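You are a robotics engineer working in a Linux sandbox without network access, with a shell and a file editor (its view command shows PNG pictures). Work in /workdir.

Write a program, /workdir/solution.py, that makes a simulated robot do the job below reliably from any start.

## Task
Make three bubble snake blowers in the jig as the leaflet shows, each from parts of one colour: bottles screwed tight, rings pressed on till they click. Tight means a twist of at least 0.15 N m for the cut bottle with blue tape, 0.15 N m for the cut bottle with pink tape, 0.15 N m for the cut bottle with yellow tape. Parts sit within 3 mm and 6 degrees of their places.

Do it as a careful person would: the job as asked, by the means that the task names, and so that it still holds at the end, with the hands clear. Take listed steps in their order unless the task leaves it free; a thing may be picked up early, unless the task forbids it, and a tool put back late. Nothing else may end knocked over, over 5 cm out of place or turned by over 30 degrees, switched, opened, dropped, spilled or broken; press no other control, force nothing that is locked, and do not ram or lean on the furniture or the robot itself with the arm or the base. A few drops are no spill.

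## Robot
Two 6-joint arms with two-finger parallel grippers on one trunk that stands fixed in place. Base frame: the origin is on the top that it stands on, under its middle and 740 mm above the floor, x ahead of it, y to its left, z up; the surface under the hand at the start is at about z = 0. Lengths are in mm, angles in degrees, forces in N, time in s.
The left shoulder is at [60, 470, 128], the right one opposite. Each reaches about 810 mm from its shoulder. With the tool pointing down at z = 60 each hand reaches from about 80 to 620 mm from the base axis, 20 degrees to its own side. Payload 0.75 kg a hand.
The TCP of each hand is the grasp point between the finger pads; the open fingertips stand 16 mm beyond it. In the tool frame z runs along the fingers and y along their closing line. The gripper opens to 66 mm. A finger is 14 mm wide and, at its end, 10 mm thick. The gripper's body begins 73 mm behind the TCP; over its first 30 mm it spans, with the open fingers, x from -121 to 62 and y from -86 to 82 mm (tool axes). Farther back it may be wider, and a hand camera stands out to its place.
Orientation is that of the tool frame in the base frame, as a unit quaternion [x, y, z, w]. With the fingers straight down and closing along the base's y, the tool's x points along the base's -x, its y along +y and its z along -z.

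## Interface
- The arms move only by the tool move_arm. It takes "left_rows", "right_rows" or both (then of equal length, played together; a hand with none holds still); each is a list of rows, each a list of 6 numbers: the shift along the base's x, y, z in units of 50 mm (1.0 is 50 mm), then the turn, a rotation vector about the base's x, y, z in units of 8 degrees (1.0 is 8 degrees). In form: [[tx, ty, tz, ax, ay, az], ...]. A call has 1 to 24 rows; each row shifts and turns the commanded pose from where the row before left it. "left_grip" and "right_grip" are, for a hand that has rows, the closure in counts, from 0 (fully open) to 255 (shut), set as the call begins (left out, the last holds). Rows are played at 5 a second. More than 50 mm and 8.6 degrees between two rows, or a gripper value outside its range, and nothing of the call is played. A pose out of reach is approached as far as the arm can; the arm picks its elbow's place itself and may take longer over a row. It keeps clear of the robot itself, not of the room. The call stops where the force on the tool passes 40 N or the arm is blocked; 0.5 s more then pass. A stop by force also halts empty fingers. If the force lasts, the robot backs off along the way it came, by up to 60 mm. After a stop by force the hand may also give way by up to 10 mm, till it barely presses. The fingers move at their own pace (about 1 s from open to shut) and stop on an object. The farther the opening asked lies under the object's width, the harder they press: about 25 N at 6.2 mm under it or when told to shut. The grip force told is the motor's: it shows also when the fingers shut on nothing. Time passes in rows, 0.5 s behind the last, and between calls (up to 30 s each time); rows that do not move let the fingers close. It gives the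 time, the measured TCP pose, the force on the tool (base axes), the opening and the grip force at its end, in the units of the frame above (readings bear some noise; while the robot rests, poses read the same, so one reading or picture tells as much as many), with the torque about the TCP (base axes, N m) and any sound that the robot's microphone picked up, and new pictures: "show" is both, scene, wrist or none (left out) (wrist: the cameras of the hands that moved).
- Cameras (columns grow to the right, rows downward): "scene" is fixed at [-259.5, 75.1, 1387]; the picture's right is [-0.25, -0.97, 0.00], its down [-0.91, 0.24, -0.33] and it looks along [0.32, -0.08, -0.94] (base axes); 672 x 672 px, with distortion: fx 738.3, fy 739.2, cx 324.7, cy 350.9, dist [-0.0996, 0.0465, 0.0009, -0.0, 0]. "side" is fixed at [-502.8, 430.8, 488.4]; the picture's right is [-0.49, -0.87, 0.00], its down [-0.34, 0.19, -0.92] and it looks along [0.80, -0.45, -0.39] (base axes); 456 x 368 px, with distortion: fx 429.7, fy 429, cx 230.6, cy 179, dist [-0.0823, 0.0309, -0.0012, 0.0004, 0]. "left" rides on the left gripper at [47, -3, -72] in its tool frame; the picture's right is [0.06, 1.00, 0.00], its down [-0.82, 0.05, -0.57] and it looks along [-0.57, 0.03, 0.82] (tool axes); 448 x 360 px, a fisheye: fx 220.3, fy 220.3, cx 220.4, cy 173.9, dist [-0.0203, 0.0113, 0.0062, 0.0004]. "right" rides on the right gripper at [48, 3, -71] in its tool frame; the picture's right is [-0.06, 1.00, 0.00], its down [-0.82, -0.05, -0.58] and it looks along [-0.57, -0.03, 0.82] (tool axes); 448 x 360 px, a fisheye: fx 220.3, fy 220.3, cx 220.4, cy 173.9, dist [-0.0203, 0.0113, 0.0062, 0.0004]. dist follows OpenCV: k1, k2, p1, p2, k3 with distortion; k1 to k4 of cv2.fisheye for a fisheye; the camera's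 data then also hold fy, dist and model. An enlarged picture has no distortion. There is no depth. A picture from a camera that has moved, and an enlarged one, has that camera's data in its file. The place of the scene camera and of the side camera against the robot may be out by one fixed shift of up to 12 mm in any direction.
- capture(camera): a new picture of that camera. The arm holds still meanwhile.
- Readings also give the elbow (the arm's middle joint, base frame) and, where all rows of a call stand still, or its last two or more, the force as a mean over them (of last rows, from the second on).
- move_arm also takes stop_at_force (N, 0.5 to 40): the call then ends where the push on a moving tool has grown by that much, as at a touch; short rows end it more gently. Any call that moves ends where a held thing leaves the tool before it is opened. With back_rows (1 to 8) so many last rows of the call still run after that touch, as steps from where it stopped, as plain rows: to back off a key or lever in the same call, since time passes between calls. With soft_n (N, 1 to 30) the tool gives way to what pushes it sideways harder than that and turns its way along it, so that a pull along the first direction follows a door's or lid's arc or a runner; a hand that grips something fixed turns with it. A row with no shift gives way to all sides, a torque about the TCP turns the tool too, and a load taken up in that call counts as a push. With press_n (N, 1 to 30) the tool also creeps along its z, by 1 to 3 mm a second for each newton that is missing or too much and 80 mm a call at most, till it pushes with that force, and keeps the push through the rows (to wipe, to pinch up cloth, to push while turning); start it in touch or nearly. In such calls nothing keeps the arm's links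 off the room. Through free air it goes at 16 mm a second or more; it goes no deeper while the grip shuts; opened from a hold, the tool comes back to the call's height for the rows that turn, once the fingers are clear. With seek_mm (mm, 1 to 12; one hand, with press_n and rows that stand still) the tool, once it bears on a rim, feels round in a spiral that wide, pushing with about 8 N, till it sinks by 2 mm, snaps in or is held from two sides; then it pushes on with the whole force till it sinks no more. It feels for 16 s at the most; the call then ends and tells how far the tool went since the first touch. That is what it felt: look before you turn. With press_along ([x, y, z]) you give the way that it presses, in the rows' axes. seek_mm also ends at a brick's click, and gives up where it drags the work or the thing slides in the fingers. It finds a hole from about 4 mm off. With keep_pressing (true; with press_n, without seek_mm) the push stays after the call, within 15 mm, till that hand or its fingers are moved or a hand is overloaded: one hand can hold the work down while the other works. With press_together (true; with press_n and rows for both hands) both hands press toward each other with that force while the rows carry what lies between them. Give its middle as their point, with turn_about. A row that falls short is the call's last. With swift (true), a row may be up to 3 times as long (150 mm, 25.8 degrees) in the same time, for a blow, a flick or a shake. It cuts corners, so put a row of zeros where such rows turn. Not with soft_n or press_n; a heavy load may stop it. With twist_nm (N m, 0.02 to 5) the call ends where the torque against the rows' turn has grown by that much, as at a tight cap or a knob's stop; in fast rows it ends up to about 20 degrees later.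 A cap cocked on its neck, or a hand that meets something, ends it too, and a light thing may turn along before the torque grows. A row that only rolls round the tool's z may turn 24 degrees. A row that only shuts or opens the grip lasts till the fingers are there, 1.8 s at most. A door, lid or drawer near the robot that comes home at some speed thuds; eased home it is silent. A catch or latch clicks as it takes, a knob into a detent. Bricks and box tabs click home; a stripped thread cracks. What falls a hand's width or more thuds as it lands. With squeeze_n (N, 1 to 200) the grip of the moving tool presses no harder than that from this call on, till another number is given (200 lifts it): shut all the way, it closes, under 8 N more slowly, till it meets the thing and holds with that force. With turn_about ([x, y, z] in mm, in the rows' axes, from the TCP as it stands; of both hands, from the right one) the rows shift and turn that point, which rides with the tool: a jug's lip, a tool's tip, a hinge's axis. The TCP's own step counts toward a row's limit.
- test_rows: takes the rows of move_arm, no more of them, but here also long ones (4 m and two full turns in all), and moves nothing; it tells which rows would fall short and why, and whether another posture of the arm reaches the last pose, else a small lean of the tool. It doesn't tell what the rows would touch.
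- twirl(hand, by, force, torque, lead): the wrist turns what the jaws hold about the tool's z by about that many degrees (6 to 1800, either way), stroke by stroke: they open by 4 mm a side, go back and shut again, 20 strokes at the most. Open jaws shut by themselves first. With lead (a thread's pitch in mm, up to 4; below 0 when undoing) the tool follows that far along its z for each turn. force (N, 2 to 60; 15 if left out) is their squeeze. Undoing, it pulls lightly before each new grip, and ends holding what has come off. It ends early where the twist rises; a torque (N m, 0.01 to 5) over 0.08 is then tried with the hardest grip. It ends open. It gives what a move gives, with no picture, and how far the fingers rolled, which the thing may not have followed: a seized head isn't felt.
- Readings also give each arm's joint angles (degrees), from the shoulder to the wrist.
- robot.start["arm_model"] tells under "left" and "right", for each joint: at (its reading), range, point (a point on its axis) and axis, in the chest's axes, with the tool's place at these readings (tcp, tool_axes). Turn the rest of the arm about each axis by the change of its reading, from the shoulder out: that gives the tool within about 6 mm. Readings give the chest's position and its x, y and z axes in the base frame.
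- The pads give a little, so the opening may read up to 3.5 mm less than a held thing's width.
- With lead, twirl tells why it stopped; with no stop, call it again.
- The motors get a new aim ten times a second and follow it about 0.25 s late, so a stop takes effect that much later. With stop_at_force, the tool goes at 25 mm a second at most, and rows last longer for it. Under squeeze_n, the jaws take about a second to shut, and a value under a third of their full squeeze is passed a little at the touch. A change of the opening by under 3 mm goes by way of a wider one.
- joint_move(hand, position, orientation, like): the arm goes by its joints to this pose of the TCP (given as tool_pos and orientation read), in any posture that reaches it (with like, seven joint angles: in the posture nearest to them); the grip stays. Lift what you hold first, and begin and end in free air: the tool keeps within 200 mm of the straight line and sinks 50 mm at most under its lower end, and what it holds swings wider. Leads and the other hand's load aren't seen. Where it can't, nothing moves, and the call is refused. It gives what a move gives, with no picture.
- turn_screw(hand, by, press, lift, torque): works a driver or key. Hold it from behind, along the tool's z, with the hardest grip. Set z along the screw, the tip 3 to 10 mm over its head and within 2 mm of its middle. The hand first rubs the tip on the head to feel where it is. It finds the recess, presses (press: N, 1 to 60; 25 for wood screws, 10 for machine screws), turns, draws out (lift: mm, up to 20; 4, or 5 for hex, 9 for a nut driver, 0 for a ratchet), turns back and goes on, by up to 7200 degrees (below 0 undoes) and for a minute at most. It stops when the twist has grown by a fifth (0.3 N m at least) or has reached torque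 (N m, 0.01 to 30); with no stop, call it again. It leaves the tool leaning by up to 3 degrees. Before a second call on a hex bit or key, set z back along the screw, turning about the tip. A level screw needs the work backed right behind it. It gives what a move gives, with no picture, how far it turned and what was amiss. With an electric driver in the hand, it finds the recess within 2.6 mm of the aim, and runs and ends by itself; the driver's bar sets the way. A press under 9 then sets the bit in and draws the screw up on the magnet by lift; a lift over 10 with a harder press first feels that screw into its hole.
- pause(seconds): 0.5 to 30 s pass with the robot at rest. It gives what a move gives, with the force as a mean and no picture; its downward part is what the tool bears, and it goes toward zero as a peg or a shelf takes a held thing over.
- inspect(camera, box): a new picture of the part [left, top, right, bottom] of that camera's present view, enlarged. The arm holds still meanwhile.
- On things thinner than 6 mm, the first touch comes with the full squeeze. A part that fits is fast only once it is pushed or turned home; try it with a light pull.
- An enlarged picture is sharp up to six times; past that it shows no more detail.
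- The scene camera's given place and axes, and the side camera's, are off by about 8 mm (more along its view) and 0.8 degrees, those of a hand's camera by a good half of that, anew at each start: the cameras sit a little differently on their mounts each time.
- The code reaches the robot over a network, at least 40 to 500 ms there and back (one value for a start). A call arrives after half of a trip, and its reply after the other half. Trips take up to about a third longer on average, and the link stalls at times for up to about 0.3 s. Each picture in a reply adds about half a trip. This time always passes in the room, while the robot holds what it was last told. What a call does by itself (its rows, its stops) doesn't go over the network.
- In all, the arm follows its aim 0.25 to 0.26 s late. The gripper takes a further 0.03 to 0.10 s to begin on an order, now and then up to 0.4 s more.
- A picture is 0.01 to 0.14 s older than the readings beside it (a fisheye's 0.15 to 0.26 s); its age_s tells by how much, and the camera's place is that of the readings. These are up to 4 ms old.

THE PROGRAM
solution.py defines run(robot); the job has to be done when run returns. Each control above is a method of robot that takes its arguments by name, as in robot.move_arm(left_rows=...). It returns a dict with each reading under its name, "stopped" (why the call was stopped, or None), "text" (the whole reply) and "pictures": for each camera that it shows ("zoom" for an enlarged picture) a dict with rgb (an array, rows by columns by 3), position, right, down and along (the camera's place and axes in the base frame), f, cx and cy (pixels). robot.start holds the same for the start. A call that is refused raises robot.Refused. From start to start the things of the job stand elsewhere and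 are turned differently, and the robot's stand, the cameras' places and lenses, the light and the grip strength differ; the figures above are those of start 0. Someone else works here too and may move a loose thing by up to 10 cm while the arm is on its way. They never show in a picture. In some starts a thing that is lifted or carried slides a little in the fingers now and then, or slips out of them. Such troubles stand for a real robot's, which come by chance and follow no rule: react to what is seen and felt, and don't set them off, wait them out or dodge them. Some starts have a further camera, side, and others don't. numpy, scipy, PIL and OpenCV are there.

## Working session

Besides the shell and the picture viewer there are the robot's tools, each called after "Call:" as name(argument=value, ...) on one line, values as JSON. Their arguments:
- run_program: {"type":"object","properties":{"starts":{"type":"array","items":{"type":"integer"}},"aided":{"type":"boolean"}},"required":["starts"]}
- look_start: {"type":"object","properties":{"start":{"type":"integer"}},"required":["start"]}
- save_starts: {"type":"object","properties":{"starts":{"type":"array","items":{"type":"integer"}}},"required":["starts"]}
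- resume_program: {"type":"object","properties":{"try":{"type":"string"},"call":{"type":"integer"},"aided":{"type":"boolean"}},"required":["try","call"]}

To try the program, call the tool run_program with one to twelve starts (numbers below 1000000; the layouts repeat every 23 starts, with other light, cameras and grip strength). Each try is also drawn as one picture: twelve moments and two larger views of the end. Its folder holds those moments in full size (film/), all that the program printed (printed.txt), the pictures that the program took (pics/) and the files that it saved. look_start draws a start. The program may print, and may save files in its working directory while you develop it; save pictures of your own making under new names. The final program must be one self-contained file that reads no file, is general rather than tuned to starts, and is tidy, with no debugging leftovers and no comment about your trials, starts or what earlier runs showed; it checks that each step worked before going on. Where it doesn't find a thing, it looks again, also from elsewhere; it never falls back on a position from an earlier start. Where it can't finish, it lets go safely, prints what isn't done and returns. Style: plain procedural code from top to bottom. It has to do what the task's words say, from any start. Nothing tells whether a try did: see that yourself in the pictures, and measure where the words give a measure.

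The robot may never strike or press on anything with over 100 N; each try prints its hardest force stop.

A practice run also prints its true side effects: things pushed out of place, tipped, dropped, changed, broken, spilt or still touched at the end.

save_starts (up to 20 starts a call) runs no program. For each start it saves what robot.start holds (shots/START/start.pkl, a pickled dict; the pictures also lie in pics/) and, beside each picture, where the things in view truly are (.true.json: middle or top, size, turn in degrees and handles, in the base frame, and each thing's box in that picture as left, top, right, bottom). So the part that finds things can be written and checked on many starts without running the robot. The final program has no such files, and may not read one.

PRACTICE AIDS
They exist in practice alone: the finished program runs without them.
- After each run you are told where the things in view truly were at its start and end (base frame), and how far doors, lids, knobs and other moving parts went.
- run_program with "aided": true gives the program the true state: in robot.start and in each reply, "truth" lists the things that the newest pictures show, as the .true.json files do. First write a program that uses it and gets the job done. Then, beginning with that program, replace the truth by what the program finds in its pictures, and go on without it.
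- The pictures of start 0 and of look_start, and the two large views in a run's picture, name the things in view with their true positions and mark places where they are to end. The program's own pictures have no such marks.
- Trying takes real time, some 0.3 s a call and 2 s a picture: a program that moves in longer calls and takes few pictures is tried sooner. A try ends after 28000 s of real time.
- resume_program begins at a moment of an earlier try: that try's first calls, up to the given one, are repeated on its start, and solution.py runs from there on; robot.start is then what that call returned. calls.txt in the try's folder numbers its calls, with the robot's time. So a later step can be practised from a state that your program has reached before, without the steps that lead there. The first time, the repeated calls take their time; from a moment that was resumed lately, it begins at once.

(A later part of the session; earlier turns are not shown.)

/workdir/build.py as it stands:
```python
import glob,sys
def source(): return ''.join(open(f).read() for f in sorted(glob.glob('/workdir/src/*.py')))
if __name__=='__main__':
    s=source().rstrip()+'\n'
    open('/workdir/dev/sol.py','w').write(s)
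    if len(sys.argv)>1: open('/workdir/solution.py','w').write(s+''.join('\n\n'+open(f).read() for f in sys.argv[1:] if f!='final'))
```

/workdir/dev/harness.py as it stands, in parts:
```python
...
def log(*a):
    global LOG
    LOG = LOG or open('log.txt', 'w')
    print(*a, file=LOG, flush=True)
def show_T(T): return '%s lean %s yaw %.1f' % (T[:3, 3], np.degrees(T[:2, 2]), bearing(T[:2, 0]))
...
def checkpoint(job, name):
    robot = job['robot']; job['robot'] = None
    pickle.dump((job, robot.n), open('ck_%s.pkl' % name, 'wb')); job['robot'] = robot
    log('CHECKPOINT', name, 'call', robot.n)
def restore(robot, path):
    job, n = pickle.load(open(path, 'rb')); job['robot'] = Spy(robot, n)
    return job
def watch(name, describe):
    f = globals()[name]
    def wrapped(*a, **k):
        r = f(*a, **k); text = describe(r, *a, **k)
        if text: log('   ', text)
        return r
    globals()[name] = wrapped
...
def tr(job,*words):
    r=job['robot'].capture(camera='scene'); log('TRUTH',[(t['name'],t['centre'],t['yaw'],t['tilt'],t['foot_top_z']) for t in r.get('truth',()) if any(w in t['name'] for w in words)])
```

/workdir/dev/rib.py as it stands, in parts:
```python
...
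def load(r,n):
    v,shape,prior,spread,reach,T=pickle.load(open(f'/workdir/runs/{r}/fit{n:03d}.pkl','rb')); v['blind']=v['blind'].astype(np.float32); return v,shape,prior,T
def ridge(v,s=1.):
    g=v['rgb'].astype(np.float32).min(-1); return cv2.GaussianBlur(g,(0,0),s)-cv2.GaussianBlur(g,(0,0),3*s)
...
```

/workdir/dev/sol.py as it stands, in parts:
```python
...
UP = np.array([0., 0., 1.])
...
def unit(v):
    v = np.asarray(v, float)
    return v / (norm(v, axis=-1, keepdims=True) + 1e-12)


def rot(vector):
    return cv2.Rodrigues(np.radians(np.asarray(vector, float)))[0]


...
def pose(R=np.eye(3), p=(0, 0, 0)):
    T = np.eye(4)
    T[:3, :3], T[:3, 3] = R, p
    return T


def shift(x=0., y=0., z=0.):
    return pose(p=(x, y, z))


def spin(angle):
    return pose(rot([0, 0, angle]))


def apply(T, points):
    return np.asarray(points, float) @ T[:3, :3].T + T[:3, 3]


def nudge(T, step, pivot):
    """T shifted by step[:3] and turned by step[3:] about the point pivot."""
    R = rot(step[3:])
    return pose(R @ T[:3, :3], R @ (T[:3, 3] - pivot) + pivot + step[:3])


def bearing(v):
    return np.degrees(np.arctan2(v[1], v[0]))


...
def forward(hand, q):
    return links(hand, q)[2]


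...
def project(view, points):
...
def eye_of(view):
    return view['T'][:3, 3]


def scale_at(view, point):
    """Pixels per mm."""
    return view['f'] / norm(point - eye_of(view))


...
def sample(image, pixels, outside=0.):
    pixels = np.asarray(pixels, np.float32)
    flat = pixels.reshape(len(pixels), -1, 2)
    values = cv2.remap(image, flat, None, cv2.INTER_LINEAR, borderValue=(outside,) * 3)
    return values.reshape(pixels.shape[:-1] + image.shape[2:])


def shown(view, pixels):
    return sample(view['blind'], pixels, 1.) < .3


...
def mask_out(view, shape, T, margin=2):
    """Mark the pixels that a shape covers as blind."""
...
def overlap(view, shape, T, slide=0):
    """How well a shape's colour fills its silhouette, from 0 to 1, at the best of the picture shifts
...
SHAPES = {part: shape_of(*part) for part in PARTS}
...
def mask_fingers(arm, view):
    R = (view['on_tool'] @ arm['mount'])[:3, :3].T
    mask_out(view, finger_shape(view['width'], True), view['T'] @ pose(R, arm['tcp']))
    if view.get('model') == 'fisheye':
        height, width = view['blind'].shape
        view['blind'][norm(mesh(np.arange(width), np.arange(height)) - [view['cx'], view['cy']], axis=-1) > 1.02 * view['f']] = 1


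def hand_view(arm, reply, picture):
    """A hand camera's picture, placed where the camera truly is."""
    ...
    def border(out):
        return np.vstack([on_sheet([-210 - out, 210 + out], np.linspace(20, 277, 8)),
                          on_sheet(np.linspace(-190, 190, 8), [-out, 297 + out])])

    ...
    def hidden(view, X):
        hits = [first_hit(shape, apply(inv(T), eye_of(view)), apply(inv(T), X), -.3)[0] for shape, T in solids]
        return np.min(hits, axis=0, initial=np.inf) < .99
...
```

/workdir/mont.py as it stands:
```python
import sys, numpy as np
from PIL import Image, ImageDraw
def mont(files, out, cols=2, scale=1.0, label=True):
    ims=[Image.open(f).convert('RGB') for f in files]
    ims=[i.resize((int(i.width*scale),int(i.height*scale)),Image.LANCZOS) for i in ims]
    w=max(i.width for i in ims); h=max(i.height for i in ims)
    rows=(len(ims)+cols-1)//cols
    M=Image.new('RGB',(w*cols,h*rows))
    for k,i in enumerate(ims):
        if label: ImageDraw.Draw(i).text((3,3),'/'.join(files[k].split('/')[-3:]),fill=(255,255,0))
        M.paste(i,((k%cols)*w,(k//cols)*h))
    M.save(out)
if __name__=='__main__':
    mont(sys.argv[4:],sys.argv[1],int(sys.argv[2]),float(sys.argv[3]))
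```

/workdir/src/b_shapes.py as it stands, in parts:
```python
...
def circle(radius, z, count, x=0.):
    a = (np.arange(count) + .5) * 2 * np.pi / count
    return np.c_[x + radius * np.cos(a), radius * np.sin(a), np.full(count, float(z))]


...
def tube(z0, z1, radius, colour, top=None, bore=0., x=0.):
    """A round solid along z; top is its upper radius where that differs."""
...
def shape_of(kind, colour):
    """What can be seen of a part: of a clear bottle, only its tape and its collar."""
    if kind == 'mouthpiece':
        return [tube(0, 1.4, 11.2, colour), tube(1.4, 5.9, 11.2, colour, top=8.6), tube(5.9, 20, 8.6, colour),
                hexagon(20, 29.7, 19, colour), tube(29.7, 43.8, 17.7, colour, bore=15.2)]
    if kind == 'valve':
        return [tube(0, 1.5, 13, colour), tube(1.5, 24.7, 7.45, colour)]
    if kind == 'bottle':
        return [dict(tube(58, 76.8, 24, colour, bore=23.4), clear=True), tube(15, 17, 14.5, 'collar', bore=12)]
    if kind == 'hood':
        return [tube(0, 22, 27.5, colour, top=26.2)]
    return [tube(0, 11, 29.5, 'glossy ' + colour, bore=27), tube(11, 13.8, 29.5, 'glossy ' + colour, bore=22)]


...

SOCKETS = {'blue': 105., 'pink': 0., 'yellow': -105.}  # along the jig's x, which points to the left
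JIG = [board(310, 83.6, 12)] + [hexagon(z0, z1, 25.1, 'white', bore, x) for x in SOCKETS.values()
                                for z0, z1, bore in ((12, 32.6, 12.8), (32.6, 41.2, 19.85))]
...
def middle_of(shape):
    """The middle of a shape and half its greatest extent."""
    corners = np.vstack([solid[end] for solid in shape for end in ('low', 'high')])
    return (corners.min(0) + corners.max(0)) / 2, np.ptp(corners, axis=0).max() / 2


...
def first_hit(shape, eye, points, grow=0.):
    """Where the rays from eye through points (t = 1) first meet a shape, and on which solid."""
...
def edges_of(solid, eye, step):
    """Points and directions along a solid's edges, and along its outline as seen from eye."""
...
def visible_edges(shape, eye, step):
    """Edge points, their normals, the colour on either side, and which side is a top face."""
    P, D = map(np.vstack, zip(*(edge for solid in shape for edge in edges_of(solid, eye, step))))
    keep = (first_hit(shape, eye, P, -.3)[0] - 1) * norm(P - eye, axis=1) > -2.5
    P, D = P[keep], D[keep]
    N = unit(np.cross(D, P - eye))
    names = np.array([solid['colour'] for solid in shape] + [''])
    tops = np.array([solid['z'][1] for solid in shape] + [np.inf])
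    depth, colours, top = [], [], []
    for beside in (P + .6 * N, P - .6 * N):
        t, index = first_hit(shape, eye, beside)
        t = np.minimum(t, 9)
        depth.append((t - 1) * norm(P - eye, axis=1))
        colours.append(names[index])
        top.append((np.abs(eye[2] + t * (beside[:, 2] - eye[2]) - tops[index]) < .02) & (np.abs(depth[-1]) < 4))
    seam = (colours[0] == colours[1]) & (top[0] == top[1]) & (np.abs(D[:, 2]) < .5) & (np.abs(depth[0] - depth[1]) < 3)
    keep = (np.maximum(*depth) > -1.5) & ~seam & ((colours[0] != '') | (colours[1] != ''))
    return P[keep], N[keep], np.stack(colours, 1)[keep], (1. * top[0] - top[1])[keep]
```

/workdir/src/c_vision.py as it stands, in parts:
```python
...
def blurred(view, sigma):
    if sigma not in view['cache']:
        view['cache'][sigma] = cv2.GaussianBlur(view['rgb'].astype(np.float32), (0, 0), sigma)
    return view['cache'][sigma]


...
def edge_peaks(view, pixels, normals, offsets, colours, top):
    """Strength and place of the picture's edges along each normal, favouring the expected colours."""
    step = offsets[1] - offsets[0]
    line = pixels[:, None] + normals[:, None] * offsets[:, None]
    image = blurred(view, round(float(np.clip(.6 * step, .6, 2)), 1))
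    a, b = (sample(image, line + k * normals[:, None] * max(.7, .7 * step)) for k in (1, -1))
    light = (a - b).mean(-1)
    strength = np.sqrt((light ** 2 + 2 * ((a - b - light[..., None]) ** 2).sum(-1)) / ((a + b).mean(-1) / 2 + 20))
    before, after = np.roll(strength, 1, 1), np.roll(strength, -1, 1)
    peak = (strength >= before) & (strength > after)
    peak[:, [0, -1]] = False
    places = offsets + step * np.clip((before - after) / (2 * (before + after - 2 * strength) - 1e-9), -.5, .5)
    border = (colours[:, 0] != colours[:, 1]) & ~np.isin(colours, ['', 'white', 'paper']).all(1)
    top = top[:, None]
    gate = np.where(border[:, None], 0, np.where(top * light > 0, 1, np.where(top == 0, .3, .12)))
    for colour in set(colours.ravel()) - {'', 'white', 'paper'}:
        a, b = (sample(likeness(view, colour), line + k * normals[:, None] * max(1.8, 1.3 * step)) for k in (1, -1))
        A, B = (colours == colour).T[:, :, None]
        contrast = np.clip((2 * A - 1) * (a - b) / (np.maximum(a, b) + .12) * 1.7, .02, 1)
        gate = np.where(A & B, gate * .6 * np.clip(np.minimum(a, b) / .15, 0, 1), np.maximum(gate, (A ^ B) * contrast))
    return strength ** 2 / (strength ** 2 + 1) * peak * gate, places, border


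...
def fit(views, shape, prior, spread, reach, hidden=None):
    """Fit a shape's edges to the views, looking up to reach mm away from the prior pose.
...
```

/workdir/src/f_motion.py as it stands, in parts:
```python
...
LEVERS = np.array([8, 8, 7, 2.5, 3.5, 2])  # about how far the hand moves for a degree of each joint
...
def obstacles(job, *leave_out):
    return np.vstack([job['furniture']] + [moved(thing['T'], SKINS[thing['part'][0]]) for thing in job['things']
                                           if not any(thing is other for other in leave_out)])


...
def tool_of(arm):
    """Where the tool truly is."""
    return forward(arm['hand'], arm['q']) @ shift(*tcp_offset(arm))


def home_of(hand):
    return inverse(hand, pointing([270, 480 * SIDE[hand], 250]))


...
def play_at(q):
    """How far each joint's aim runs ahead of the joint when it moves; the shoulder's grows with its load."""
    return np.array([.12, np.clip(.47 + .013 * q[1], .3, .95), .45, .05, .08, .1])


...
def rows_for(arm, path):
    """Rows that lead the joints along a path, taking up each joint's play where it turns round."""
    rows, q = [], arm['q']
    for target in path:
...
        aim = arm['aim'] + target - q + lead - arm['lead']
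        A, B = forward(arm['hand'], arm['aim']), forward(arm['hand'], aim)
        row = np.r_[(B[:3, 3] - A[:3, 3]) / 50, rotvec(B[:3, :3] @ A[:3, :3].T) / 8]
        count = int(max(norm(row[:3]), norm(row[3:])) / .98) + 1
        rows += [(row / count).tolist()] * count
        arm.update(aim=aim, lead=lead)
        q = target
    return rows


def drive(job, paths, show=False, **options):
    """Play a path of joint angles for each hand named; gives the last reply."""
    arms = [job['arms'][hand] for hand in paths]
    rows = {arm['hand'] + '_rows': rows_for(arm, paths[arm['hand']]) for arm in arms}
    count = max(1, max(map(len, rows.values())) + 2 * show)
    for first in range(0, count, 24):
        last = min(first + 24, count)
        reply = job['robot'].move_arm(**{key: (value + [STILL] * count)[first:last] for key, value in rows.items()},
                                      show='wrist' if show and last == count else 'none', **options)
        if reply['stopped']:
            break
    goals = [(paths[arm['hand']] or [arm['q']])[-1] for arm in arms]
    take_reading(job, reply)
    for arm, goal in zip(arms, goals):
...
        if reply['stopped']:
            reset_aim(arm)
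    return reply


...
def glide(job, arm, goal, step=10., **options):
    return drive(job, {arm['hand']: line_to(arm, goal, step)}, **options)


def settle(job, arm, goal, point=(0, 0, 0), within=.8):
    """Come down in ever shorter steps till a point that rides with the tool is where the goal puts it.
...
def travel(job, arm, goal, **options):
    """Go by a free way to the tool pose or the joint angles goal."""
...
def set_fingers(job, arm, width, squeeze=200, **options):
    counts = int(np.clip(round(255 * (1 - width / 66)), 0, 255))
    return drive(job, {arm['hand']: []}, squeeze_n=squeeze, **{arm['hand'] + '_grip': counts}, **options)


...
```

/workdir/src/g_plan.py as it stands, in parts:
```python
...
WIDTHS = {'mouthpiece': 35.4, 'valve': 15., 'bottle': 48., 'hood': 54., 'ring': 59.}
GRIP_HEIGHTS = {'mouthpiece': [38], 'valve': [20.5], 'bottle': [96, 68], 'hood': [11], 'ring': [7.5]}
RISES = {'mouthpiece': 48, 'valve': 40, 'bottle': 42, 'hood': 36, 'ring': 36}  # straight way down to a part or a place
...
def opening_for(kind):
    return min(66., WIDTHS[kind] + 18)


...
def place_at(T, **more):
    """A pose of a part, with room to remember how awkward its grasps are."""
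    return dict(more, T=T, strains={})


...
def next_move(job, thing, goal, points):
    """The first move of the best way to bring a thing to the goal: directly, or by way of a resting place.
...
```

View /workdir/tmp/a.png

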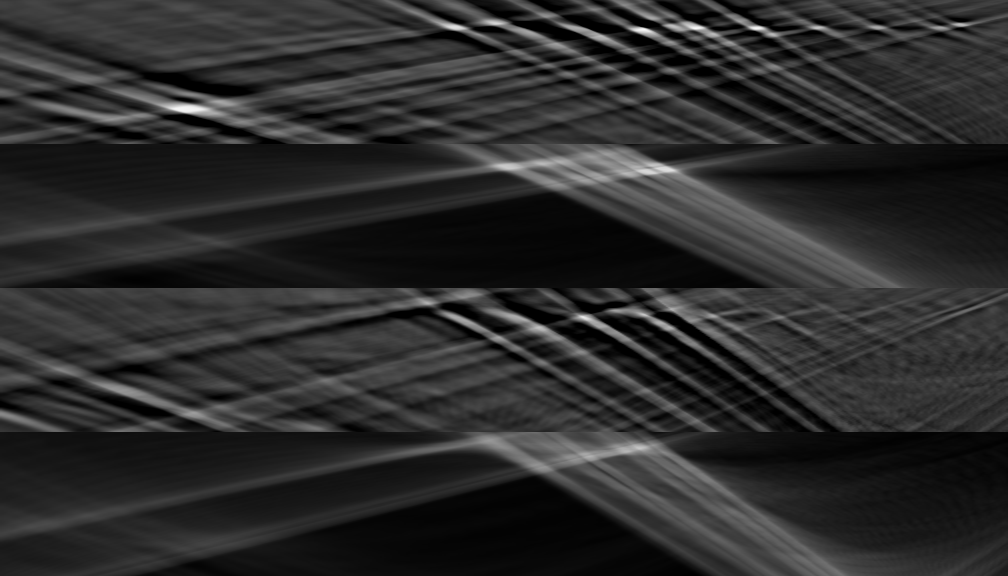

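```bash
cd /workdir
python3 - <<'E'
p='src/b_shapes.py'; s=open(p).read()
s=s.replace("""[dict(tube(58, 76.8, 24, colour, bore=23.4), clear=True), tube(15, 17, 14.5, 'collar', bore=12)]""","""[dict(tube(58.8, 79.3, 24.1, colour, bore=23.7), clear=True), tube(17.5, 19.5, 14.5, 'collar', bore=12)]""")
s=s.replace("""SOCKETS = {""","""RIBS = [tube(z, z, 23.4, 'rib') for z in np.arange(52.5, 110, 7.6)] + [tube(116, 116, 23.85, 'rib')]  # a bottle's pale lines
SOCKETS = {""",1)
s=s.replace("""    P, D = map(np.vstack, zip(*(edge for solid in shape for edge in edges_of(solid, eye, step))))
""","""    ribs = [circle(solid['radii'][0], solid['z'][0], 70) for solid in shape if solid['colour'] == 'rib']
    if ribs:
        P = np.vstack(ribs)
        lines = P, unit(np.cross(np.cross(UP, P), P - eye)), np.full((len(P), 2), 'rib'), np.zeros(len(P))
        return tuple(map(np.concatenate, zip(lines, visible_edges(shape[:-len(ribs)], eye, step))))
    P, D = map(np.vstack, zip(*(edge for solid in shape for edge in edges_of(solid, eye, step))))
""")
open(p,'w').write(s)
p='src/c_vision.py'; s=open(p).read()
s=s.replace("""    before, after = np.roll(strength, 1, 1)""","""    rib = colours[:, 0] == 'rib'
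    if rib.any():
        image = blurred(view, round(float(np.clip(.6 * step, 1.4, 2)), 1))
        a, middle, b = (sample(image, line[rib] + k * normals[rib, None] * max(4, 1.2 * step)).min(-1) for k in (1, 0, -1))
        strength[rib] = np.maximum(middle - (a + b) / 2 - .3 * np.abs(a - b), 0) / np.sqrt(middle + 20)
    before, after = np.roll(strength, 1, 1)""")
s=s.replace("""    gate = np.where(border[:, None], 0, np.where(top * light > 0, 1,""","""    gate = np.where(border[:, None], 0, np.where(rib[:, None] | (top * light > 0), 1,""")
s=s.replace("""for colour in set(colours.ravel()) - {'', 'white', 'paper'}:""","""for colour in set(colours.ravel()) - {'', 'white', 'paper', 'rib'}:""")
s=s.replace("""peak * gate, places, border
""","""peak * gate, places, border | rib
""")
open(p,'w').write(s)
E
python3 build.py; cd dev; cat > ov.py <<'E'
from rib import *
def overlay(v,shape,T,hidden=None,sc=1.):
    im=cv2.resize(v['rgb'][...,::-1],None,fx=sc,fy=sc,interpolation=cv2.INTER_CUBIC); P=apply(T,visible_edges(shape,apply(inv(T),eye_of(v)),1.5)[0])
    if hidden: P=P[~hidden(v,P)]
    px=project(v,P)
    for p,ok in zip((px+.5)*sc-.5,shown(v,px)): cv2.circle(im,(int(p[0]*16),int(p[1]*16)),12,(0,255,0) if ok else (0,0,255),-1,cv2.LINE_AA,4)
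    return im
def sT(T): return '%s %s'%(T[:3,3],np.degrees(T[:2,2]))
E
cat > /tmp/q.py <<'E'
import sys; sys.path.insert(0,'/workdir/dev')
from ov import *
ims=[]; rng=np.random.default_rng(0)
for n in (6,7,8):
    v,_,prior,T=load('014_start0',n); S=SHAPES['bottle','blue']; print('prior',sT(prior))
    for k in range(5):
        P=nudge(prior,rng.normal(size=6)*[2,2,3,1.5,1.5,0]*(k>0),apply(prior,UP*90)); t0=time.time()
        T1,s1=fit([v],S,P,[4,4,4,3,3,3],6); T2,s2=fit([v],S+RIBS,T1,[4,4,4,3,3,3],3); T3,s3=fit([v],S+RIBS,P,[4,4,4,3,3,3],6)
        print(n,sT(T1),'%.2f |'%s1,sT(T2),'%.2f |'%s2,sT(T3),'%.2f %.1fs'%(s3,time.time()-t0))
        if k==0: ims.append(overlay(v,S+RIBS,T2,sc=1.3)[130:,40:-40])
cv2.imwrite('/workdir/tmp/a.png',np.hstack(ims))
E
python3 /tmp/q.py
```

```text
prior [487.  260.1   1.5] [-0.6 -0.9]
6 [489.1 259.2   0.3] [-1.1 -0.2] 0.35 | [487.5 259.4   0.9] [ 0.1 -0.3] 0.33 | [487.5 259.5   0.9] [ 0.1 -0.4] 0.33 1.1s
6 [488.1 258.4   0.1] [-0.3  0.4] 0.35 | [487.5 259.3   0.8] [ 0.1 -0.3] 0.32 | [487.6 259.3   0.8] [ 0.1 -0.3] 0.32 1.0s
6 [487.9 258.3   0. ] [-0.2  0.5] 0.35 | [487.5 259.4   0.8] [ 0.1 -0.3] 0.33 | [487.5 259.4   0.8] [ 0.1 -0.3] 0.33 0.9s
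6 [488.9 258.6   0.1] [-0.9  0.2] 0.36 | [487.5 259.3   0.8] [ 0.1 -0.3] 0.33 | [487.5 259.4   0.8] [ 0.1 -0.3] 0.33 0.9s
6 [488.9 258.8   0.2] [-0.9  0.1] 0.35 | [487.5 259.4   0.8] [ 0.1 -0.3] 0.33 | [487.6 259.3   0.8] [ 0.1 -0.3] 0.33 1.0s
prior [485.9 259.1  46.7] [-0.3 -0.2]
7 [489.9 259.2  40.5] [-1.4 -0.7] 0.22 | [489.7 259.7  41.6] [-1.7 -0.8] 0.19 | [489.7 259.6  41.5] [-1.7 -0.8] 0.20 1.0s
7 [489.8 259.5  41.1] [-1.6 -0.7] 0.24 | [489.8 259.7  41.6] [-1.8 -0.9] 0.20 | [489.7 259.7  41.4] [-1.7 -0.9] 0.19 0.9s
7 [489.8 259.3  40.7] [-1.4 -0.5] 0.22 | [489.7 259.7  41.6] [-1.7 -0.9] 0.20 | [489.8 259.7  41.4] [-1.7 -0.9] 0.19 0.9s
7 [489.8 259.2  40.8] [-1.3 -0.5] 0.24 | [489.7 259.7  41.5] [-1.7 -0.8] 0.20 | [489.7 259.7  41.4] [-1.7 -0.9] 0.19 0.9s
7 [489.8 259.3  40.8] [-1.5 -0.6] 0.23 | [489.7 259.7  41.5] [-1.8 -0.8] 0.20 | [489.7 259.7  41.4] [-1.7 -0.9] 0.20 0.8s
prior [299.7   2.   83.9] [-0.5  0.6]
8 [303.8   0.5  77.6] [-1.5  0.6] 0.24 | [303.9   0.8  77.8] [-1.9  0.3] 0.21 | [303.9   0.8  77.8] [-1.7  0.3] 0.20 0.9s
8 [303.6   0.6  77.7] [-1.2  0.7] 0.23 | [303.8   0.8  77.9] [-1.8  0.3] 0.20 | [303.7   0.9  78.1] [-1.6  0.4] 0.19 0.9s
8 [303.8   0.4  77.5] [-1.4  0.7] 0.24 | [303.9   0.8  77.8] [-1.8  0.3] 0.20 | [303.8   0.9  77.9] [-1.8  0.3] 0.20 0.8s
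8 [303.8   0.3  77. ] [-1.4  0.4] 0.23 | [303.8   0.7  77.8] [-1.7  0.3] 0.20 | [303.8   0.8  77.9] [-1.8  0.3] 0.20 0.9s
8 [303.9   0.5  77.2] [-1.6  0.3] 0.24 | [303.9   0.8  77.8] [-1.8  0.3] 0.20 | [303.9   0.9  77.9] [-1.8  0.3] 0.20 0.7s
```

View /workdir/tmp/a.png

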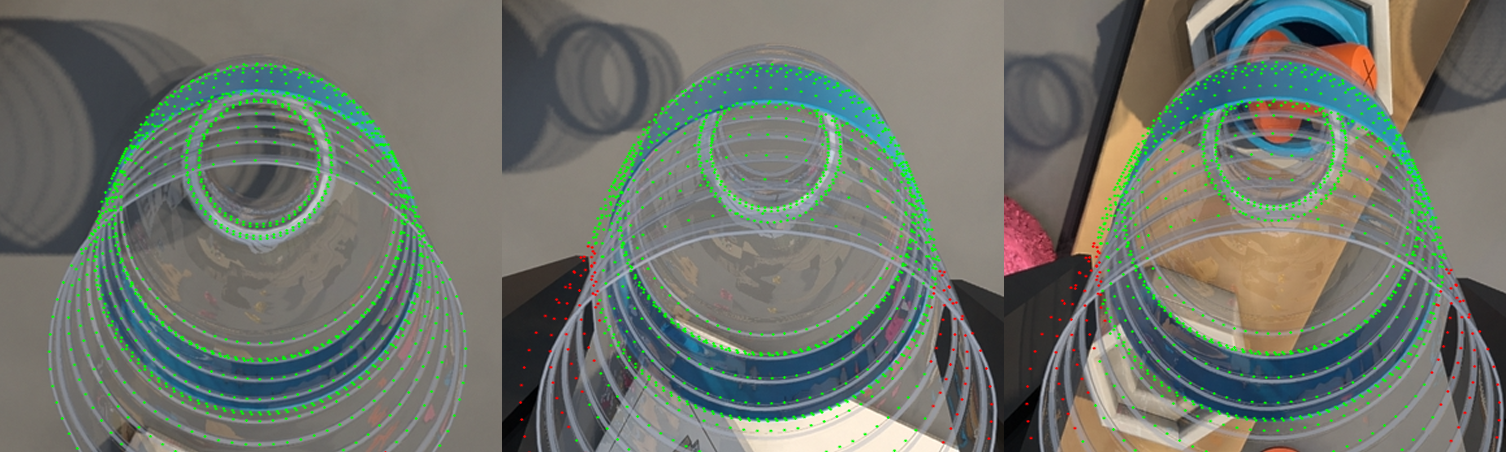

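```bash
cd /workdir/dev; cat > /tmp/q.py <<'E'
import sys; sys.path.insert(0,'/workdir/dev')
from ov import *
from scipy.optimize import differential_evolution as de, minimize
ims=[]
for n in (7,8):
    v,_,prior,T=load('014_start0',n); R=ridge(v,1.6)
    tool=v['T']@inv(v['on_tool']); x=tool[:3,0]*[1,1,0]; y=np.cross(UP,x)
    P0=pose(np.c_[unit(x),unit(y),UP],prior[:3,3]); P0=pose(prior[:3,:3]@rot([0,0,bearing(apply(inv(prior),prior[:3,3]+x))]),prior[:3,3])
    zs=np.r_[np.arange(52.5,110,7.6),116]; rs=np.r_[[23.4]*8,23.85]; C=circle(1,0,90)
    def pts(p):
        e=np.clip(p[5]+(p[6]-p[5])*(zs-52)/64,-.2,.3); ex=e*p[7]
        X=C[None]*np.c_[rs*(1+ex),rs*(1-e),0*e][:,None]+zs[:,None,None]*UP
        return apply(nudge(P0,np.r_[p[:5],0],apply(P0,UP*90)),np.vstack([X.reshape(-1,3),circle(13.25,18.5,90)]))
    def f(p):
        px=project(v,pts(p)); return -(np.clip(sample(R,px),-5,5)*shown(v,px)).mean()
    r=de(f,[(-4,4),(-4,4),(-6,4),(-3,3),(-3,3),(-.05,.1),(0,.2),(.3,1.3)],seed=1,popsize=25,tol=1e-3,maxiter=300); print(r.x.round(3).tolist(),r.fun,sT(nudge(P0,np.r_[r.x[:5],0],apply(P0,UP*90))),v['width'])
    im=cv2.resize(v['rgb'][...,::-1],None,fx=1.6,fy=1.6,interpolation=cv2.INTER_CUBIC)
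    for p in (project(v,pts(r.x))+.5)*1.6-.5: cv2.circle(im,(int(p[0]*16),int(p[1]*16)),14,(0,255,0),-1,cv2.LINE_AA,4)
    ims.append(im[170:])
cv2.imwrite('/workdir/tmp/a.png',np.hstack(ims))
E
python3 /tmp/q.py
```

```text
[-0.595, 3.143, -0.213, 0.101, -1.39, 0.069, 0.072, 0.848] -1.7308930158615112 [487.5 262.4  46.5] [-1.7 -0.3] 43.7
[2.391, -1.296, -4.127, 1.333, -0.266, 0.054, 0.047, 0.31] -2.2558586597442627 [302.5   2.8  79.8] [-0.7 -0.7] 43.7
```

View /workdir/tmp/a.png

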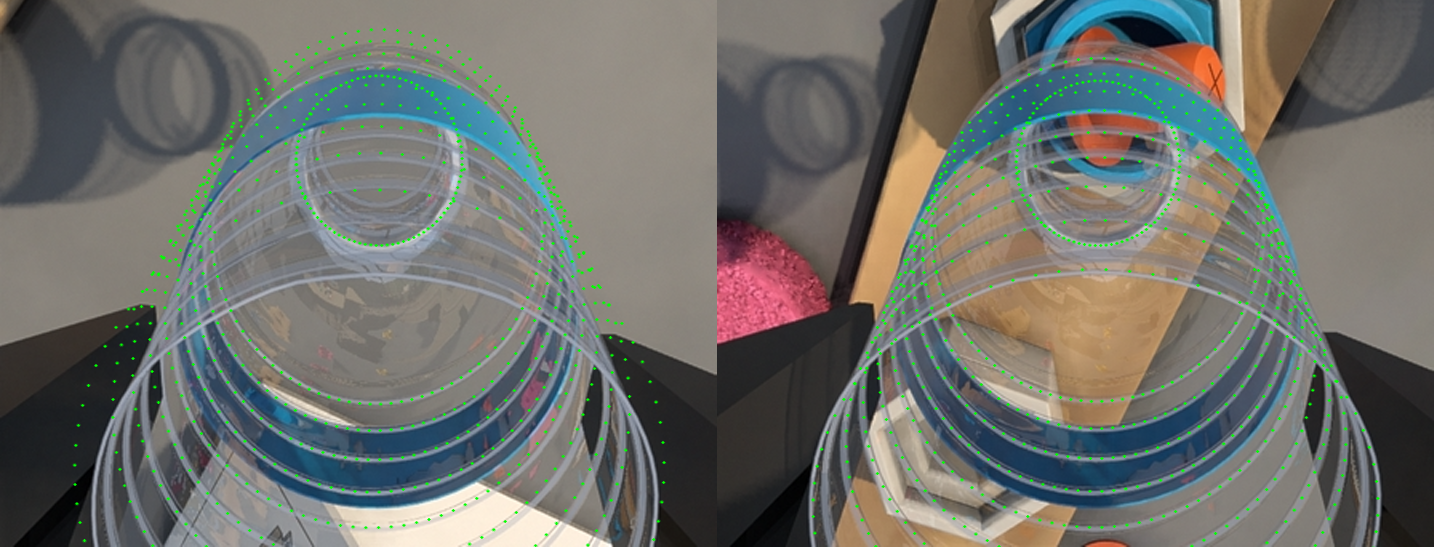

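```bash
cd /workdir && python3 - <<'E'
p='src/f_motion.py'; s=open(p).read()
s=s.replace("""        lead = np.where(np.abs(target - q) > .08, np.sign(target - q) * play_at(q), arm['lead'])
""","""        play = play_at(q)
        lead = np.where(np.abs(target - q) > .08, np.sign(target - q) * play, np.clip(arm['lead'], -play, play))
""")
s=s.replace('''def drive(job, paths, show=False, **options):
    """Play a path of joint angles for each hand named; gives the last reply."""''','''def drive(job, paths, show=False, touching=False, **options):
    """Play a path of joint angles for each hand named; gives the last reply.

    In free air, a miss is made up for in later moves. In touch it is not, so the push stays bounded."""''')
s=s.replace("""        arm['lead'] = np.clip(arm['lead'] + goal - arm['q'], -play_at(goal), play_at(goal))
""","""        limit = np.inf if touching else play_at(goal)
        arm['lead'] = np.clip(arm['lead'] + goal - arm['q'], -limit, limit)
""")
s=s.replace("""    return drive(job, {arm['hand']: []}, squeeze_n=squeeze,""","""    return drive(job, {arm['hand']: []}, touching=True, squeeze_n=squeeze,""")
open(p,'w').write(s)
p='src/g_plan.py'; s=open(p).read()
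s=s.replace("'mouthpiece': [38], 'valve': [20.5]","'mouthpiece': [40.5], 'valve': [22]")
open(p,'w').write(s)
p='src/b_shapes.py'; s=open(p).read()
s=s.replace("tube(1.5, 24.7, 7.45, colour)]","tube(1.5, 23.5, 7.45, colour), tube(23.5, 25.6, 7.45, colour, top=5)]")
s=s.replace("tube(29.7, 43.8, 17.7, colour, bore=15.2)]","tube(29.7, 43.8, 17.7, colour, bore=14.4)]")
open(p,'w').write(s)
E
cat > src/i_skills.py <<'E'
# ---------------------------------------------------------------- looking closely

def camera_of(arm):
    return forward(arm['hand'], arm['q']) @ arm['on_tool'] @ arm['mount']


def zoom(job, arm, point, radius):
    """The hand camera's enlarged view of what lies within radius of a point."""
    lens = dict(arm['lens'], T=camera_of(arm))
    size = np.array(lens['blind'].shape[::-1])
    half = np.clip(radius * scale_at(lens, point), 35, size.min() / 2 - 1)
    centre = np.clip(project(lens, point), half, size - 1 - half)
    reply = job['robot'].inspect(camera=arm['hand'], box=[int(edge) for edge in np.r_[centre - half, centre + half]])
    view = hand_view(arm, arm['reply'], reply['pictures']['zoom'])
    arm['on_tool'] = view['on_tool']
    mask_fingers(arm, view)
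    return view


def behind(*solids):
    """A test for points that any of the (shape, pose) pairs hides."""
    def hidden(view, X):
        hits = [first_hit(shape, apply(inv(T), eye_of(view)), apply(inv(T), X), -.3)[0] for shape, T in solids]
        return np.min(hits, axis=0, initial=np.inf) < .99
    return hidden


def outline_of(thing):
    """A solid that holds a whole thing."""
    kind = thing['part'][0]
    return [tube(50, 116, 24, ''), tube(0, 50, 14, '', top=24)] if kind == 'bottle' else SHAPES[thing['part']]


def refit(job, arm, thing, spread, reach, hidden=None):
    """Measure a thing's pose again from close by; False if it isn't there."""
    shape, ribbed = SHAPES[thing['part']], thing['part'][0] == 'bottle'
    middle, extent = (UP * 85, 30) if ribbed else middle_of(shape)
    view = zoom(job, arm, apply(thing['T'], middle), 1.1 * extent + reach + 4)
    if arm['held'] and arm['held'] is not thing:
        mask_out(view, outline_of(arm['held']), arm['held']['T'], 3)
    T, support = fit([view], shape + RIBS * ribbed, thing['T'], spread, reach, hidden)
    match = overlap(view, shape, T)[0]
    if match + support < .7:
        return False
    thing['T'] = T
    return True


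def measure_in_hand(job, arm):
    thing, pads = arm['held'], apply(tool_of(arm), [[0, 24, 8], [0, -24, 8]])

    def dented(_, X):
        return norm(X[:, None] - pads, axis=-1).min(1) < 24

    found = refit(job, arm, thing, [2, 2, 2, 1, 1, 3], 5, dented if thing['part'][0] == 'bottle' else None)
    arm['grip'] = inv(tool_of(arm)) @ thing['T']
    return found


# ---------------------------------------------------------------- picking up and putting down

SQUEEZES = {'mouthpiece': 20, 'valve': 12, 'bottle': 8, 'hood': 12, 'ring': 20}


def make_way(job, arm):
    """Send the other arm home."""
    other = next(other for other in job['arms'].values() if other is not arm)
    if norm((other['q'] - home_of(other['hand'])) * LEVERS) > 60:
        travel(job, other, home_of(other['hand']))


def pick(job, thing, move):
    arm, kind = move['arm'], thing['part'][0]
    make_way(job, arm)
    set_fingers(job, arm, opening_for(kind))
    travel(job, arm, shift(z=RISES[kind]) @ thing['T'] @ move['grasp'])
    if not refit(job, arm, thing, [5, 5, 2, .5, .5, 5], 7):
        return False
    tool = thing['T'] @ move['grasp']
    settle(job, arm, shift(z=RISES[kind] - 12) @ tool, within=3)
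    settle(job, arm, tool, within=1.3)
    set_fingers(job, arm, 0, SQUEEZES[kind])
    arm.update(held=thing, grip=inv(tool_of(arm)) @ thing['T'])
    glide(job, arm, shift(z=RISES[kind]) @ tool, 8)
    return True


def let_go(job, arm):
    """Ease off, open the fingers and lift the hand."""
    kind = arm['held']['part'][0]
    drive(job, {arm['hand']: [arm['q']]}, touching=True)
    arm['held'], tool = None, tool_of(arm)
    set_fingers(job, arm, min(66, WIDTHS[kind] + 12))
    glide(job, arm, shift(z=RISES[kind]) @ tool, 8)


# ---------------------------------------------------------------- assembling

SEATS = {'mouthpiece': 12.6, 'valve': 30, 'bottle': 31.5, 'hood': 96, 'ring': 11}  # above the origin of what bears it
ENTRIES = {'mouthpiece': 25, 'valve': 19, 'bottle': 29, 'hood': 25, 'ring': 16}  # how far above its seat a part is free


def socket_shape(colour):
    return [solid for solid in JIG[1:] if abs(solid['low'][:, 0].mean() - SOCKETS[colour]) < 1]


def bearer_of(job, kind, colour):
    """The part in the jig that a part of this kind goes onto."""
    below = {'valve': 'mouthpiece', 'bottle': 'mouthpiece', 'hood': 'bottle', 'ring': 'hood'}.get(kind)
    return next((thing for thing in job['things'] if thing.get('socket') == colour and thing['part'][0] == below), None)


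def seat_of(job, kind, colour):
    bearer = bearer_of(job, kind, colour)
    return (bearer['T'] if bearer else job['jig'] @ shift(SOCKETS[colour])) @ shift(z=SEATS[kind])


def alike(T, model):
    """T turned about its z to lie like the model."""
    return T @ spin(bearing(T[:3, :3].T @ model[:3, 0]))


def sight_seat(job, arm, colour, goal):
    """Look past the held part at what it goes onto; gives its seat."""
    held = arm['held']
    kind = held['part'][0]
    bearer = bearer_of(job, kind, colour)
    tool = goal @ inv(arm['grip'])
    aside = unit(tool[:3, 0] * [1, 1, 0]) * {'valve': 20, 'mouthpiece': 30}.get(kind, 42)
    travel(job, arm, shift(*UP * (ENTRIES[kind] + 30) - aside) @ tool)
    if bearer:
        others = [(SHAPES[thing['part']], thing['T']) for thing in job['things']
                  if thing.get('socket') == colour and thing['part'][0] == 'valve' and kind == 'bottle']
        refit(job, arm, bearer, [3, 3, 2, .5, .5, 3], 5, behind((socket_shape(colour), job['jig']), *others))
        return alike(seat_of(job, kind, colour), goal)
    view = zoom(job, arm, goal[:3, 3] + UP * 20, 42)
    mask_out(view, outline_of(held), held['T'], 3)
    jig, _ = fit([view], socket_shape(colour), job['jig'], [3, 3, 2, .2, .2, .4], 5)
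    return jig @ inv(job['jig']) @ goal


def bring_over(job, arm, seat):
    """Hold the part just above its seat."""
    kind = arm['held']['part'][0]
    glide(job, arm, shift(z=ENTRIES[kind] + 14) @ seat @ inv(arm['grip']), 12)
    measure_in_hand(job, arm)
    return settle(job, arm, shift(z=ENTRIES[kind]) @ seat @ inv(arm['grip']), arm['grip'][:3, 3])


def lower(job, arm, seat, height):
    """Aim the held part at a height over its seat; gives the height it has got to."""
    glide(job, arm, shift(z=height) @ seat @ inv(arm['grip']), 3, touching=True)
    return arm['held']['T'][2, 3] - seat[2, 3]


E
cat >> dev/harness.py <<'E'
watch('lower', lambda r, job, arm, seat, h: 'lower to %.1f got %.1f off %s' % (h, r, arm['held']['T'][:2, 3] - seat[:2, 3]))
def get(job, kind, colour):
    thing = min((t for t in job['things'] if t['part'] == (kind, 'orange' if kind == 'valve' else colour) and not t.get('socket')), key=lambda t: -t['T'][1, 3])
    stack = [t for t in job['things'] if t.get('socket') == colour]
    move = next_move(job, thing, place_at(seat_of(job, kind, colour), socket=colour), obstacles(job, thing, *stack)); arm = move['arm']
    log('pick', pick(job, thing, move))
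    seat = sight_seat(job, arm, colour, move['goal']); log('seat', show_T(seat))
    bring_over(job, arm, seat); log('grip err', show_T(inv(move['grasp']) @ inv(arm['grip'])))
    job['now'] = arm, thing, seat
    return arm, thing, seat
E
cat > dev/x4.py <<'E'
def run(robot):
    job=restore(robot,'/workdir/runs/012_start0/ck_survey.pkl')
    arm,thing,seat=get(job,'mouthpiece','blue')
    lower(job,arm,seat,11); lower(job,arm,seat,-3); let_go(job,arm); thing['socket']='blue'
    refit(job,arm,thing,[2,2,2,.5,.5,3],4,behind((socket_shape('blue'),job['jig']))); tr(job,'blue mouth')
    arm,thing,seat=get(job,'valve','blue')
    lower(job,arm,seat,2); let_go(job,arm); thing['socket']='blue'; thing['T']=seat; base=bearer_of(job,'valve','blue')
    refit(job,arm,thing,[2,2,2,2,2,3],4,behind((SHAPES[base['part']],base['T']))); tr(job,'valve')
    checkpoint(job,'v')
    arm,thing,seat=get(job,'bottle','blue')
    checkpoint(job,'b0')
    for h in (15,5,-3): lower(job,arm,seat,h)
    tr(job,'blue tape')
    checkpoint(job,'b1')
E
python3 build.py dev/harness.py dev/x4.py
```

```text
(no output)
```

Call:
resume_program(try="runs/012_start0", call=9, aided=true)

```text
start 0: the program crashed; ended at 118 s after 60 calls; force stops 0; side effects: sb tube blue is still touched; picture: runs/016_start0/film.png
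truly, at the start (base frame, mm): blue mouthpiece middle [224.0, 190.0, 22.0], turned -105.0 degrees; one-way valve middle [369.0, -151.0, 13.0], turned 167.0 degrees; blue terry hood middle [492.0, -384.0, 11.0], turned -91.0 degrees; pink mouthpiece middle [267.0, 257.0, 22.0], turned -156.0 degrees; one-way valve middle [148.0, -60.0, 13.0], turned 31.0 degrees; pink terry hood middle [233.0, -104.0, 11.0], turned -154.0 degrees; yellow mouthpiece middle [92.0, 251.0, 22.0], turned -29.0 degrees; one-way valve middle [264.0, 114.0, 13.0], turned -115.0 degrees; yellow terry hood middle [269.0, -562.0, 11.0], turned 32.0 degrees; cut bottle with blue tape middle [488.0, 256.0, 58.0], turned 62.0 degrees; blue clamp ring middle [217.0, -196.0, 7.0], turned -90.0 degrees; cut bottle with pink tape middle [397.0, 62.0, 58.0], turned 50.0 degrees; pink clamp ring middle [184.0, -377.0, 7.0], turned 130.0 degrees; cut bottle with yellow tape middle [398.0, 143.0, 72.0], turned -126.0 degrees; yellow clamp ring middle [420.0, -247.0, 7.0], turned 65.0 degrees; peg board middle [384.0, 220.0, 17.0], turned -98.0 degrees
truly, at the end (base frame, mm): blue mouthpiece middle [305.0, 5.0, 35.0], turned -90.0 degrees; one-way valve middle [369.0, -151.0, 13.0], turned 167.0 degrees; blue terry hood middle [492.0, -384.0, 11.0], turned -91.0 degrees; pink mouthpiece middle [267.0, 257.0, 22.0], turned -156.0 degrees; one-way valve middle [148.0, -60.0, 13.0], turned 31.0 degrees; pink terry hood middle [233.0, -104.0, 11.0], turned -154.0 degrees; yellow mouthpiece middle [92.0, 251.0, 22.0], turned -29.0 degrees; one-way valve middle [306.0, 6.0, 56.0], turned -127.0 degrees; yellow terry hood middle [269.0, -562.0, 11.0], turned 32.0 degrees; cut bottle with blue tape middle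 [489.0, 256.0, 99.0], turned 63.0 degrees; blue clamp ring middle [217.0, -196.0, 7.0], turned -90.0 degrees; cut bottle with pink tape middle [397.0, 62.0, 58.0], turned 50.0 degrees; pink clamp ring middle [184.0, -377.0, 7.0], turned 130.0 degrees; cut bottle with yellow tape middle [398.0, 143.0, 72.0], turned -126.0 degrees; yellow clamp ring middle [420.0, -247.0, 7.0], turned 65.0 degrees; peg board middle [384.0, 220.0, 17.0], turned -98.0 degrees
Traceback (most recent call last):
  File "solution.py", line 1464, in run
    arm,thing,seat=get(job,'bottle','blue')
                   ~~~^^^^^^^^^^^^^^^^^^^^^
  File "solution.py", line 1449, in get
    seat = sight_seat(job, arm, colour, move['goal']); log('seat', show_T(seat))
  File "solution.py", line 1359, in sight_seat
    travel(job, arm, shift(*UP * (ENTRIES[kind] + 30) - aside) @ tool)
    ~~~~~~^^^^^^^^^^^^^^^^^^^^^^^^^^^^^^^^^^^^^^^^^^^^^^^^^^^^^^^^^^^^
  File "solution.py", line 1043, in travel
    raise RuntimeError('out of reach of the %s arm' % arm['hand'])
RuntimeError: out of reach of the left arm
```

```bash
cd /workdir && cat > sh.sh <<'E'
#!/bin/bash
# compact view of a run's log: sh.sh RUN [all]
if [ -z "$2" ]; then grep -v "^#" runs/$1/log.txt | cut -c1-230; grep "STOP\|sound" runs/$1/log.txt | cut -c1-260; else grep -v "inspect" runs/$1/log.txt | cut -c1-260; fi
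E
chmod +x sh.sh; ./sh.sh 016_start0; python3 mont.py tmp/a.png 5 0.7 runs/016_start0/fit*.jpg
```

```text
    move ('mouthpiece', 'blue') at [224.4 191.4   0.5] lean [-0.2 -0.5] yaw 15.2 cost 2.7 left tilt 1 socket blue -> [306.3   8.1  12.3] lean [ 0.  -0.1] yaw 30.4
    fit001 blue sup 0.57 match 0.96 moved [ 0.  -1.8 -2.1] [-0.1  0.4 -0.3] -> [224.5 189.6  -1.6] lean [ 0.2 -0.5] yaw 14.9
    settle True miss [-0.7  0.7  3.3] [ 0.2  0.  -0.1]
    settle True miss [-0.2 -0.6 -2. ] [-0.  0. -0.]
pick True
    fit002 white sup 0.35 match 0.00 moved [ 0.6 -2.1  0.1] [-0.  -0.2  0.1] -> [307.7 -98.9  -0.3] lean [-0.2 -0. ] yaw 90.5
seat [306.7   6.   12.4] lean [-0.2 -0. ] yaw 30.5
    fit003 blue sup 0.60 match 0.92 moved [0.1 1.5 0.4] [-0.  -0.3  1.4] -> [307.5   5.   53.1] lean [-0.7 -0.1] yaw 32.5
    settle True miss [ 0.   0.4 -2.4] [-0.   0.1  0. ]
grip err [-2.2 -0.5  2.5] lean [-0.3 -0.2] yaw 1.5
    lower to 11.0 got 8.9 off [-0.3  1.1]
    lower to -3.0 got -0.9 off [0.1 0.4]
    fit004 blue sup 0.53 match 0.90 moved [ 0.3 -1.5 -0.2] [-1.2  0.7 -0.8] -> [307.1   5.   11.4] lean [0.5 1.3] yaw 30.2
TRUTH [('blue mouthpiece', [305.0, 5.0, 35.0], -90.0, 0, [13.0, 57.0])]
    move ('valve', 'orange') at [264.3 115.8   0.2] lean [-0.3  0.4] yaw 2.0 cost 2.0 left tilt 1 socket blue -> [307.4   5.6  41.4] lean [0.5 1.3] yaw -9.8
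    fit005 orange sup 0.63 match 0.95 moved [ 0.4  0.2 -0.8] [-1.2 -1.3  0.7] -> [264.7 116.   -0.6] lean [-1.5  1.7] yaw 2.7
    settle True miss [1.  0.8 3.4] [-0.2 -0.1  0.1]
    settle True miss [-0.1  0.7  0.4] [ 0.1 -0.  -0. ]
pick True
    fit006 blue sup 0.64 match 0.89 moved [-0.5  0.6  1.4] [-0.5 -0.2 -0.2] -> [306.7   5.6  12.8] lean [0.3 1.7] yaw 29.9
seat [306.9   6.5  42.8] lean [0.3 1.7] yaw -9.8
    fit007 orange sup 0.62 match 0.93 moved [ 0.7 -0.4 -0.8] [ 1.1  0.5 -0.2] -> [304.8   5.1  72.2] lean [1.2 0.1] yaw -10.2
    settle False miss [ 0.2  1.2 -1.5] [0.2 0.1 0.1]
grip err [ 2.4 -0.6  0.4] lean [-1.1  0.2] yaw 0.1
    lower to 2.0 got 1.1 off [0.9 0.2]
    fit008 orange sup 0.42 match 0.75 moved [ 0.7  0.4 -0.5] [ 1.  -0.7  0. ] -> [307.5   6.9  42.3] lean [-0.4  0.7] yaw -9.8
TRUTH [('one-way valve', [369.0, -151.0, 13.0], 167.0, 0, [0.0, 26.0]), ('one-way valve', [148.0, -60.0, 13.0], 31.0, 0, [0.0, 26.0]), ('one-way valve', [306.0, 6.0, 56.0], -127.0, 0, [43.0, 69.0])]
CHECKPOINT v call 60
    move ('bottle', 'blue') at [487.  260.1   1.5] lean [-0.6 -0.9] yaw 3.9 cost 2.1 left tilt 1 socket blue -> [306.9   6.5  44.3] lean [0.3 1.7] yaw -10.1
    fit009 blue sup 0.34 match 0.56 moved [-0.4  0.  -2.9] [-0.4  0.8 -2.7] -> [486.7 260.2  -1.4] lean [ 0.1 -0.5] yaw 1.2
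    settle True miss [-1.5 -1.5 -1.2] [ 0.   0.2 -0.4]
    settle True miss [ 0.   0.3 -1.1] [-0.  -0.1 -0.3]
pick True
```

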